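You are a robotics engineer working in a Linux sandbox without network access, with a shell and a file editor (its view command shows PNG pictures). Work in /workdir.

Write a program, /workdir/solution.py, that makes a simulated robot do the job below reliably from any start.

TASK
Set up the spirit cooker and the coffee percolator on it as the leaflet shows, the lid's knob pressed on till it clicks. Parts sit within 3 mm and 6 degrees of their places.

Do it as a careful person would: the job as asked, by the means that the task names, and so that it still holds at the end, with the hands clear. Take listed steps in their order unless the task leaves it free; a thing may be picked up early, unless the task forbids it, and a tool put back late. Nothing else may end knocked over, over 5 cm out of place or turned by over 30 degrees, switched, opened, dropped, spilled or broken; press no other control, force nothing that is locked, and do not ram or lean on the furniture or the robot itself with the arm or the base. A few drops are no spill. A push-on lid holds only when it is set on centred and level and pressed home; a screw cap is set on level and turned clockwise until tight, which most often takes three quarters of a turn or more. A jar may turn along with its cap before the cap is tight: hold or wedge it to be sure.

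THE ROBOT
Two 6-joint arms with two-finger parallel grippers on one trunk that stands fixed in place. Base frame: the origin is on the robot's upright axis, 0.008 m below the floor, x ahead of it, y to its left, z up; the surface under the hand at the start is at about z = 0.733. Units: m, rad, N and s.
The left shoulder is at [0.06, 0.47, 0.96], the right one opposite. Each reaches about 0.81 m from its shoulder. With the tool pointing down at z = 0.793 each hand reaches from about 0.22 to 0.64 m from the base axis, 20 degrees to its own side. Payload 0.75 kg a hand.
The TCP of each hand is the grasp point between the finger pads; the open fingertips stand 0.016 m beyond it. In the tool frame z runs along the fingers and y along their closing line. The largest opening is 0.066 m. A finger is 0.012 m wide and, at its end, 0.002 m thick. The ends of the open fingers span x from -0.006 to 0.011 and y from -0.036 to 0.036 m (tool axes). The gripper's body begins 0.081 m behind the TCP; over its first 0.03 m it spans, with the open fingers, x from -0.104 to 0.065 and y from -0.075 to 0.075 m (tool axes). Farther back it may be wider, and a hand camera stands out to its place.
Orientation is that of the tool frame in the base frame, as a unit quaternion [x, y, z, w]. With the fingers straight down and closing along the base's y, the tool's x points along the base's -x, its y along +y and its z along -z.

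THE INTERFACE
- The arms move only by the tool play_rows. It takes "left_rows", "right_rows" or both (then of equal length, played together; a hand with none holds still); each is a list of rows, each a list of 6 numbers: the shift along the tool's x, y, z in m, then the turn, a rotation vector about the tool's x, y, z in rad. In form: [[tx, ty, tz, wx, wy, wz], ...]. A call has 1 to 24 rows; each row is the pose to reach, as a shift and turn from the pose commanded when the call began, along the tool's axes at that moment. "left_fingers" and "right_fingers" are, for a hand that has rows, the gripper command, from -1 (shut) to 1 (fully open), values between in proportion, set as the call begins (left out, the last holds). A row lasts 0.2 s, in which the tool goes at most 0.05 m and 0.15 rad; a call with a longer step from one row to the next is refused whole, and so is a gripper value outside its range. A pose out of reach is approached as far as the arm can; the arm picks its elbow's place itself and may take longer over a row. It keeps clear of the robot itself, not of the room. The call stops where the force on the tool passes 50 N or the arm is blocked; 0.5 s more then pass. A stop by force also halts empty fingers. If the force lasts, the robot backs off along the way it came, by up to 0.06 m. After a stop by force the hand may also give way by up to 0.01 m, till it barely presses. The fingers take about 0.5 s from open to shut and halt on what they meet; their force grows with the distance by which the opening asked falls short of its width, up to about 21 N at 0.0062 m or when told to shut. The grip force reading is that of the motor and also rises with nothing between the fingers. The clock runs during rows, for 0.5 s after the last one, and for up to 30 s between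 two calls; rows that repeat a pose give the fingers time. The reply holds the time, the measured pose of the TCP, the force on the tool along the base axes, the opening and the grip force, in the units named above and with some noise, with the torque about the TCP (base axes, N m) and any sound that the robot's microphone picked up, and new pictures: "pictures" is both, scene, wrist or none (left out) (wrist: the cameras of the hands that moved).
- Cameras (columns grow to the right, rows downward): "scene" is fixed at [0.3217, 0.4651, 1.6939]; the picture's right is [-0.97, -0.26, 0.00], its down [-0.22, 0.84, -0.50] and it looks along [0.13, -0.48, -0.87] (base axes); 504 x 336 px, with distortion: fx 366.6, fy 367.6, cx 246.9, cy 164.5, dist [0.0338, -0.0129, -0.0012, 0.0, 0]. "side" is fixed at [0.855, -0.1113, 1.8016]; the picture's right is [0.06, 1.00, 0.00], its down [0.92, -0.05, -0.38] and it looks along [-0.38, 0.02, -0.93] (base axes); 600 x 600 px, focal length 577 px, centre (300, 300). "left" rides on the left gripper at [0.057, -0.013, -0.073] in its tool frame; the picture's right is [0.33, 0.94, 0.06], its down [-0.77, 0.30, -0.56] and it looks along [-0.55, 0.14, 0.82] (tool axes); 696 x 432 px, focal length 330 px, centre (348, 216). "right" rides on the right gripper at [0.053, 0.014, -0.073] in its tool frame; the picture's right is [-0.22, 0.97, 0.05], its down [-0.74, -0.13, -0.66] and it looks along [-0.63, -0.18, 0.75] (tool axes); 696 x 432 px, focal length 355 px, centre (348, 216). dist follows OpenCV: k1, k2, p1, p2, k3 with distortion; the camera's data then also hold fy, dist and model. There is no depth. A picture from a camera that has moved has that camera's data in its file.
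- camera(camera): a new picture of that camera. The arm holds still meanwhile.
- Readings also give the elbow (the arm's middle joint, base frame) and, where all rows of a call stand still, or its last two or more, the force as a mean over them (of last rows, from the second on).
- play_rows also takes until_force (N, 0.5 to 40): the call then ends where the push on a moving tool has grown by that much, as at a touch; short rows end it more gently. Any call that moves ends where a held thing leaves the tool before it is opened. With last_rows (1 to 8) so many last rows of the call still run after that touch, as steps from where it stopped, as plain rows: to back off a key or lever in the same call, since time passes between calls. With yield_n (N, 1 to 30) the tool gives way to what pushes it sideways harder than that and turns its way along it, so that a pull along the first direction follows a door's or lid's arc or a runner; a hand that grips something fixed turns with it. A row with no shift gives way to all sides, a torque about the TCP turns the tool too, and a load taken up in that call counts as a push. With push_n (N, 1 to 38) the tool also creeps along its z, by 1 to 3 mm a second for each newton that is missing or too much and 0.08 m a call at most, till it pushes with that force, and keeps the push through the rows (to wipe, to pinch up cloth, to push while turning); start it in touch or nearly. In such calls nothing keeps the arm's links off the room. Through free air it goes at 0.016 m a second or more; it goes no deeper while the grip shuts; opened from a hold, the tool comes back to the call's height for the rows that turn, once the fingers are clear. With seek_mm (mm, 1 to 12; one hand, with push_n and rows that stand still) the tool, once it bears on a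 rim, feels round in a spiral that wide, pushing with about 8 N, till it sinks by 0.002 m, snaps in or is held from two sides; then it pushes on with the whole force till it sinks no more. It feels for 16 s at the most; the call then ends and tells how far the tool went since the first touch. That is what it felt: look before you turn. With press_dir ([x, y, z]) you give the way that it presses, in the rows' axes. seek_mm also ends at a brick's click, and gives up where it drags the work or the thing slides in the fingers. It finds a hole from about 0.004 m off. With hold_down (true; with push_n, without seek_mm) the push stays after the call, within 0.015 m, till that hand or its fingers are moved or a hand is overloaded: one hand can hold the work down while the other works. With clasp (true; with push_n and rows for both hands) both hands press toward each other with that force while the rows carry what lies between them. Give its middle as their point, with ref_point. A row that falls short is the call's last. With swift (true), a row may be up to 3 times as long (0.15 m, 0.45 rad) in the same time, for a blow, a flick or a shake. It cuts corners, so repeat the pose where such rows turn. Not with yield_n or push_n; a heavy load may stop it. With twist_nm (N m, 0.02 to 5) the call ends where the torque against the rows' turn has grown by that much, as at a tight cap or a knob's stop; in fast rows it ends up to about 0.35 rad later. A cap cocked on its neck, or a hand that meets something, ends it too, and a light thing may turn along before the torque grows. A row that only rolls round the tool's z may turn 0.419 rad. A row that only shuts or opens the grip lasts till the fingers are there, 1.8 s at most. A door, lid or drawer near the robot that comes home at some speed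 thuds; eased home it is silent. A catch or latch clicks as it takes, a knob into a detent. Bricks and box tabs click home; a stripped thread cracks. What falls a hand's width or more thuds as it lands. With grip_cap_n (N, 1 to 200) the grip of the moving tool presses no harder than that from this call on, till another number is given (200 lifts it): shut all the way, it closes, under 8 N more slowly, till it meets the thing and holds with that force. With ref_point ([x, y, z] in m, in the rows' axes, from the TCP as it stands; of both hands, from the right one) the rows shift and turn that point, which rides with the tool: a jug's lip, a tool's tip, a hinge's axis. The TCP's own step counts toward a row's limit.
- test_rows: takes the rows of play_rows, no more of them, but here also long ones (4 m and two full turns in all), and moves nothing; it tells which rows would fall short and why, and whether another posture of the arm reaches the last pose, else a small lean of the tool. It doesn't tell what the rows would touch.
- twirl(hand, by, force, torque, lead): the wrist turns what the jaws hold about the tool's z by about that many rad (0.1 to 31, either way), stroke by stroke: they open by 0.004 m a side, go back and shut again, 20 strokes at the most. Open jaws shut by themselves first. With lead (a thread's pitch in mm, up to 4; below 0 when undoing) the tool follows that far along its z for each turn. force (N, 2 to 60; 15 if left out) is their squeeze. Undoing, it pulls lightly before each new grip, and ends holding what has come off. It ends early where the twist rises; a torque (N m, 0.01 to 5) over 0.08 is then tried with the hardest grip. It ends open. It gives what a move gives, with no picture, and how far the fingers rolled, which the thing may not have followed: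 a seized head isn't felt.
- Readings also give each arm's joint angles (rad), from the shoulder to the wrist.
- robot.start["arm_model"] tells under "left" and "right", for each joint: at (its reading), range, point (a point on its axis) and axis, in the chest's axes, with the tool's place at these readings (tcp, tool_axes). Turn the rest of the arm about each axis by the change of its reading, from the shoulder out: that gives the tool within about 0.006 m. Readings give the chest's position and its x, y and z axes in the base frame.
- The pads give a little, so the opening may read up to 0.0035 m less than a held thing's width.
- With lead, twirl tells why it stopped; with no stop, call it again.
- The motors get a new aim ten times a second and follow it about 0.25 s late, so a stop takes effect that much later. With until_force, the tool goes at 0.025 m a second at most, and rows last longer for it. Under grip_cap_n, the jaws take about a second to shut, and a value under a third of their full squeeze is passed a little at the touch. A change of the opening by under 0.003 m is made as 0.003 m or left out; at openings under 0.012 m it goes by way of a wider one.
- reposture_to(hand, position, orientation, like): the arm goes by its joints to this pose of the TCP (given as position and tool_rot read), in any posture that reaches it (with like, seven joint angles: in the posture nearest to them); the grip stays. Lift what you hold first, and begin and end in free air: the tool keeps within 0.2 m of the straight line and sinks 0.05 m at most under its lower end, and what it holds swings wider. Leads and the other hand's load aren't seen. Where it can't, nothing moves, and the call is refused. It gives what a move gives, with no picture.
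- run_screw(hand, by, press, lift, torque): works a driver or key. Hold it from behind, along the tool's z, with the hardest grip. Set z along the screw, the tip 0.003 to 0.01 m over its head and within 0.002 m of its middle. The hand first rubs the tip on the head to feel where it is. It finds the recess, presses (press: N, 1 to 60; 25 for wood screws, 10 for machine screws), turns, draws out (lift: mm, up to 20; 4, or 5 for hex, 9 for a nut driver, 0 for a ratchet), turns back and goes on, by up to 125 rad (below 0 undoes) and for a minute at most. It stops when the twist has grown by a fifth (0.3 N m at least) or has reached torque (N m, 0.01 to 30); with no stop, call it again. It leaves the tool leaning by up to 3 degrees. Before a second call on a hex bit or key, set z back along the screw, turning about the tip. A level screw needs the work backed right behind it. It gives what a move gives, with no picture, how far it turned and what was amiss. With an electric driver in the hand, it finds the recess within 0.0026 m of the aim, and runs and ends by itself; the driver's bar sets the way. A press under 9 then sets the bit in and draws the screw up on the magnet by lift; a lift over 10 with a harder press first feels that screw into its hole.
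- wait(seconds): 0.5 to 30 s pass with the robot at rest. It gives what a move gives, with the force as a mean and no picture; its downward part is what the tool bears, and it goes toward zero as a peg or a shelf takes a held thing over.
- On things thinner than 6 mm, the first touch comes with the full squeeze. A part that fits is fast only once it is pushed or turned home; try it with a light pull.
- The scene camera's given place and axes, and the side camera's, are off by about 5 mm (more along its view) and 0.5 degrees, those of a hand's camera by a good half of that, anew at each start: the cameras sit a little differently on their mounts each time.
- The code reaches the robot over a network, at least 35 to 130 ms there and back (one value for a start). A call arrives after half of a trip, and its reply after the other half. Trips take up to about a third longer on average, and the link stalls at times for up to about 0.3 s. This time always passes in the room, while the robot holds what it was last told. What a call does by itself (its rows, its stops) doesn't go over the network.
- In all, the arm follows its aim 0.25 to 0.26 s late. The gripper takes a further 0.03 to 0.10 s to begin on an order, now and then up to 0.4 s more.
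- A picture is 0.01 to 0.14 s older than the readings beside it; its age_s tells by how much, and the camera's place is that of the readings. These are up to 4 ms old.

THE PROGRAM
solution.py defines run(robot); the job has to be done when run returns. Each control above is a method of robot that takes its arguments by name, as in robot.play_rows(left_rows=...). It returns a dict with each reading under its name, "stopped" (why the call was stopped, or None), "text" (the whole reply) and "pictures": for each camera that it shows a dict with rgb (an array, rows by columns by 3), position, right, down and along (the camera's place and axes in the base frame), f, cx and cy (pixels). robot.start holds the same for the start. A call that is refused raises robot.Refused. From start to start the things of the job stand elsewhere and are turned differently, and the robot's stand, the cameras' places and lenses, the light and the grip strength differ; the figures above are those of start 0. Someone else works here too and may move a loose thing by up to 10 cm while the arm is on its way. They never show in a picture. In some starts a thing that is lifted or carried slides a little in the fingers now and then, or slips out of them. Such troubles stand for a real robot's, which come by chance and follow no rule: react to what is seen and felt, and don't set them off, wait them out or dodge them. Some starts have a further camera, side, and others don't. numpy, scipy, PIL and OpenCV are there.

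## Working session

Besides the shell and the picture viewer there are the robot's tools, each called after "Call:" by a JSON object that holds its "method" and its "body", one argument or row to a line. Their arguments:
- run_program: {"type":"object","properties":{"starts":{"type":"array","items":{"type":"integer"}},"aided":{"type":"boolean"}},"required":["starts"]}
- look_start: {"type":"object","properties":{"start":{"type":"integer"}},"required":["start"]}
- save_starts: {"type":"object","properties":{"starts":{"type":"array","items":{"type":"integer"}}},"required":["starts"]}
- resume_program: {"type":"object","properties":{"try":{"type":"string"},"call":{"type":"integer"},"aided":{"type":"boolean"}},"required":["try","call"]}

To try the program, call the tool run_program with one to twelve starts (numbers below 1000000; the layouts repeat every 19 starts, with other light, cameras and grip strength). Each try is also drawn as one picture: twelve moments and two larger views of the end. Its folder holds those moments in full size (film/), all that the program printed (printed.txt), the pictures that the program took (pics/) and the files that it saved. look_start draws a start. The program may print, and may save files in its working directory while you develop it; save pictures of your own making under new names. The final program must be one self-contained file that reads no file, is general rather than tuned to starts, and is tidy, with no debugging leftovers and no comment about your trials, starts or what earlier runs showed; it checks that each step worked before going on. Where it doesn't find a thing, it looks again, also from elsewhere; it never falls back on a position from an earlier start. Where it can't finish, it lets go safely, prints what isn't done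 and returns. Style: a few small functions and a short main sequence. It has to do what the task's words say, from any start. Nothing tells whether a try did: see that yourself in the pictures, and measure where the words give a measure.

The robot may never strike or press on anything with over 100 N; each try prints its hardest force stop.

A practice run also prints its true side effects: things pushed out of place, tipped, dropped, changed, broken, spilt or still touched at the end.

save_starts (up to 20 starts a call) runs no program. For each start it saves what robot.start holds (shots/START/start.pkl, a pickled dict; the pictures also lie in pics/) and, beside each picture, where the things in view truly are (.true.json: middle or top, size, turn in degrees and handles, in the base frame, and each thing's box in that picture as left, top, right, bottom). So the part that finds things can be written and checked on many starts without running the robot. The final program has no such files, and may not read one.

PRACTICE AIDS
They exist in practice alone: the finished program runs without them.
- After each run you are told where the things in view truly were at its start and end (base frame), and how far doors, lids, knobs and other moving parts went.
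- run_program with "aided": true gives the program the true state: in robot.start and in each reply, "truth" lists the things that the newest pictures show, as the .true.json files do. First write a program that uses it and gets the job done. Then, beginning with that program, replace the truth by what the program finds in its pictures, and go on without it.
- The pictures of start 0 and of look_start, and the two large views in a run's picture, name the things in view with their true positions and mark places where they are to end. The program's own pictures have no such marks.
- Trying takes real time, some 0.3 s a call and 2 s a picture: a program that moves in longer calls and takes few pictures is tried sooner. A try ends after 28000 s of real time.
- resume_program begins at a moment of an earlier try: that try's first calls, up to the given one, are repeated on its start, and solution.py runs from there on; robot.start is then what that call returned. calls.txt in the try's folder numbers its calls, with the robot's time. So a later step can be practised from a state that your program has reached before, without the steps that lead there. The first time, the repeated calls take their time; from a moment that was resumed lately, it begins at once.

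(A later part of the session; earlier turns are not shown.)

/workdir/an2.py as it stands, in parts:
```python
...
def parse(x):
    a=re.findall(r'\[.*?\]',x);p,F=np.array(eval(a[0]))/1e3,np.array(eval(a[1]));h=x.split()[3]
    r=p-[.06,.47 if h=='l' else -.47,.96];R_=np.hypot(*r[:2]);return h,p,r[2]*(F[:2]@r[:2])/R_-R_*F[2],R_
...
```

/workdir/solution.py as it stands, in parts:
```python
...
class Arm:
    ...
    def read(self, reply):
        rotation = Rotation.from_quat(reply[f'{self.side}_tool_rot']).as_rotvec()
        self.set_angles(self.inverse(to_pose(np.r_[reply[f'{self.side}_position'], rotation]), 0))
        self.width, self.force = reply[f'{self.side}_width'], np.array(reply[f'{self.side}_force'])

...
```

View /workdir/v/hid.png

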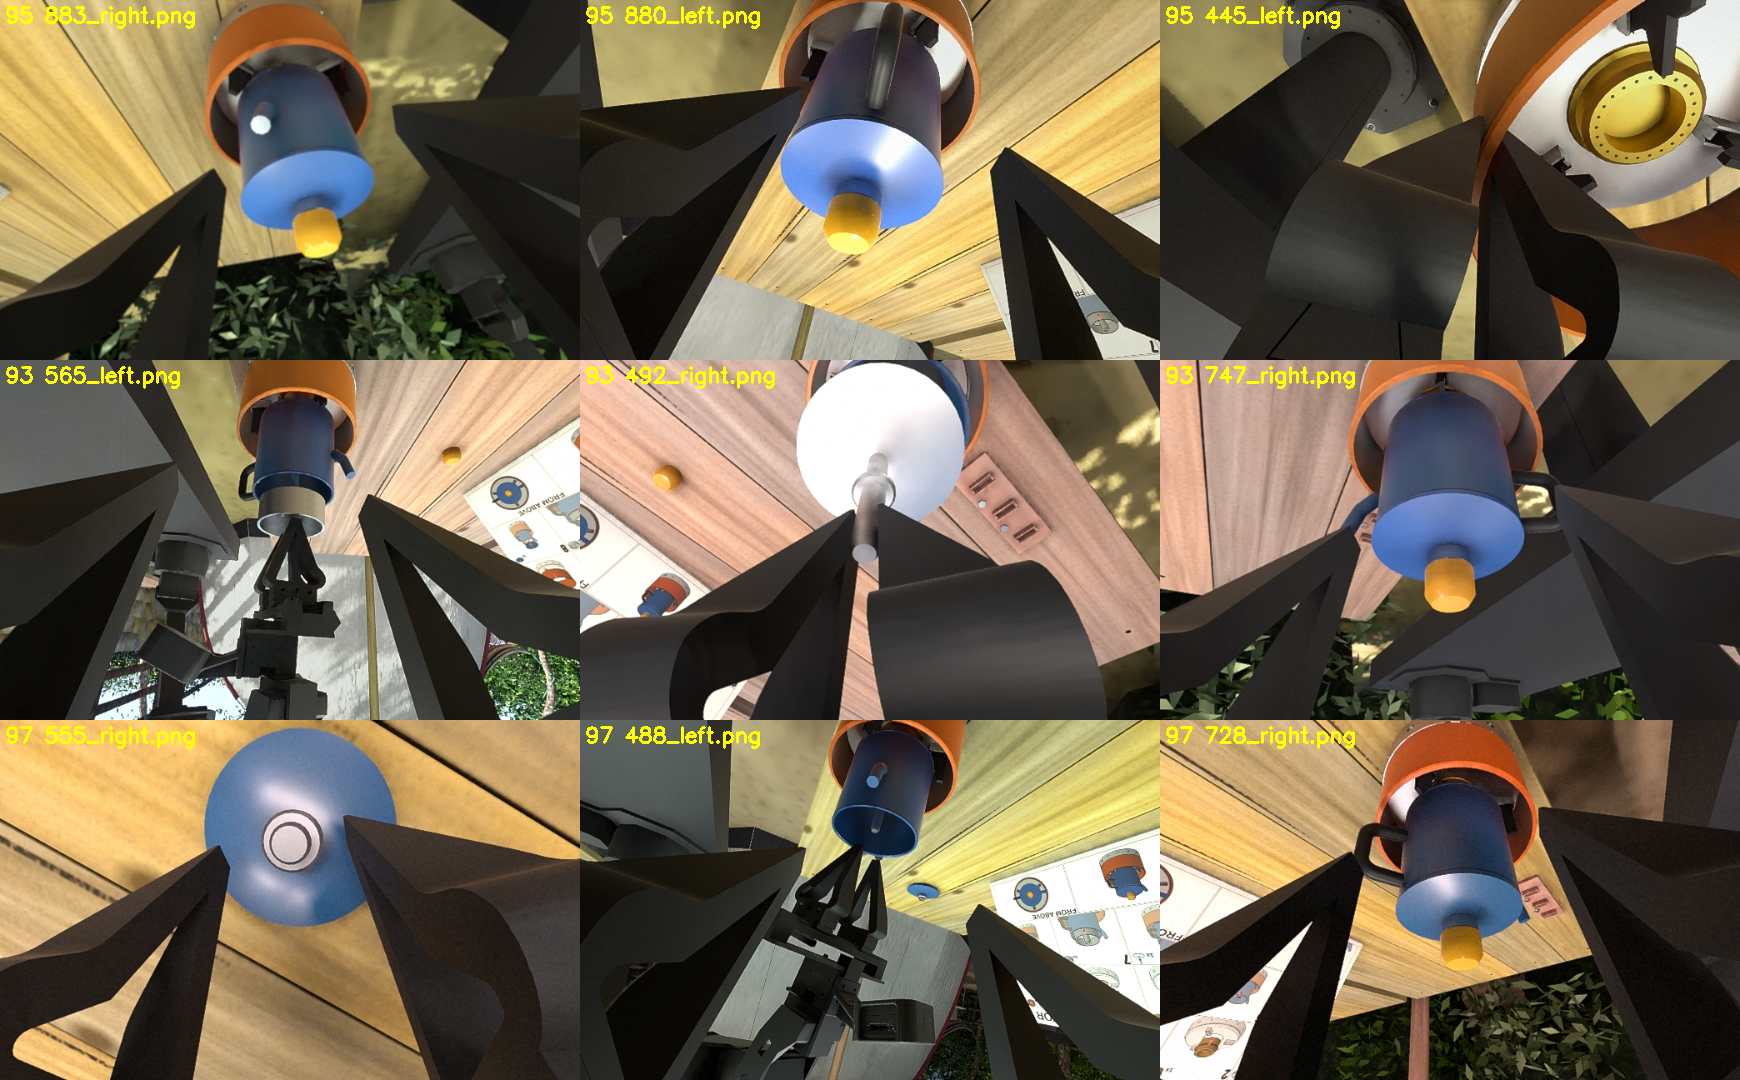

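```bash
cd /workdir && cmp solution.py runs/030_start90/solution.py && cmp solution.py runs/029_start77/solution.py && echo same; sed -n 1,22p solution.py; python - <<'E'
import ast,re
s=open('solution.py').read();t=ast.parse(s)
names={n.name for n in ast.walk(t) if isinstance(n,(ast.FunctionDef,ast.ClassDef))}|{x.id for n in t.body if isinstance(n,ast.Assign) for g in n.targets for x in ast.walk(g) if isinstance(x,ast.Name)}|{(a.asname or a.name) for n in t.body if isinstance(n,(ast.Import,ast.ImportFrom)) for a in n.names}
print('unused:',[n for n in names if len(re.findall(r'\b'+n+r'\b',s))<2])
print('longest:',sorted(((n.end_lineno-n.lineno+1,n.name) for n in ast.walk(t) if isinstance(n,ast.FunctionDef)),reverse=True)[:5])
E
grep -niE "trial|practice|aided|todo|earlier run|start [0-9]|imwrite|\.save|\.load\(" solution.py; cat runs/029_*/printed.txt runs/030_*/printed.txt | cut -c1-60 | sort | uniq -c
```

```text
same
"""Sets up the spirit cooker and the percolator on it.

Edge models of the parts are fitted to the hand cameras' pictures. One Kalman filter holds the
parts' poses together with the arms' calibration. Every part is picked, set into its seat and
looked at again before the next one is taken.
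"""
from contextlib import suppress
from dataclasses import dataclass, field, replace
from functools import partial
from itertools import permutations

import cv2
import numpy as np
from numpy.linalg import inv, norm
from scipy.spatial import ConvexHull
from scipy.spatial.transform import Rotation

MM = 1e-3
X, Y, Z = range(3)


# ---------------------------------------------------------------- geometry (poses are 4 x 4)
unused: ['__post_init__', 'X']
longest: [(35, 'place'), (32, 'fit'), (29, 'advance'), (28, 'survey'), (28, 'adopt')]
1579:    todo = [part for part in scene.parts if not part.seated]
1580:    held = next(filter(scene.holder, todo), None)
1581:    early = [part for part in others if todo and part.step > todo[0].step
1583:    misplaced = [part for part in todo if part.kind.righted] + early
1584:    if held and (held.step > todo[0].step or misplaced or troubles > 1):
1588:    elif base in todo:
1590:    elif todo:
1592:            assemble(scene, held or todo[0])
1594:            bring_nearer(scene, held or todo[0])
      1 the base is not where it was
      2 the burner is not where it was
      1 the knob is not where it was
      1 the left arm was stopped: stopped in row 3 (left hand): the 
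      1 the lid is not where it was
      3 the pot does not sit right
      2 the pot is not where it was
      1 the right arm was stopped: stopped in row 4 (right hand): th
      1 the stem does not sit right
      1 the wind shield is not where it was
```

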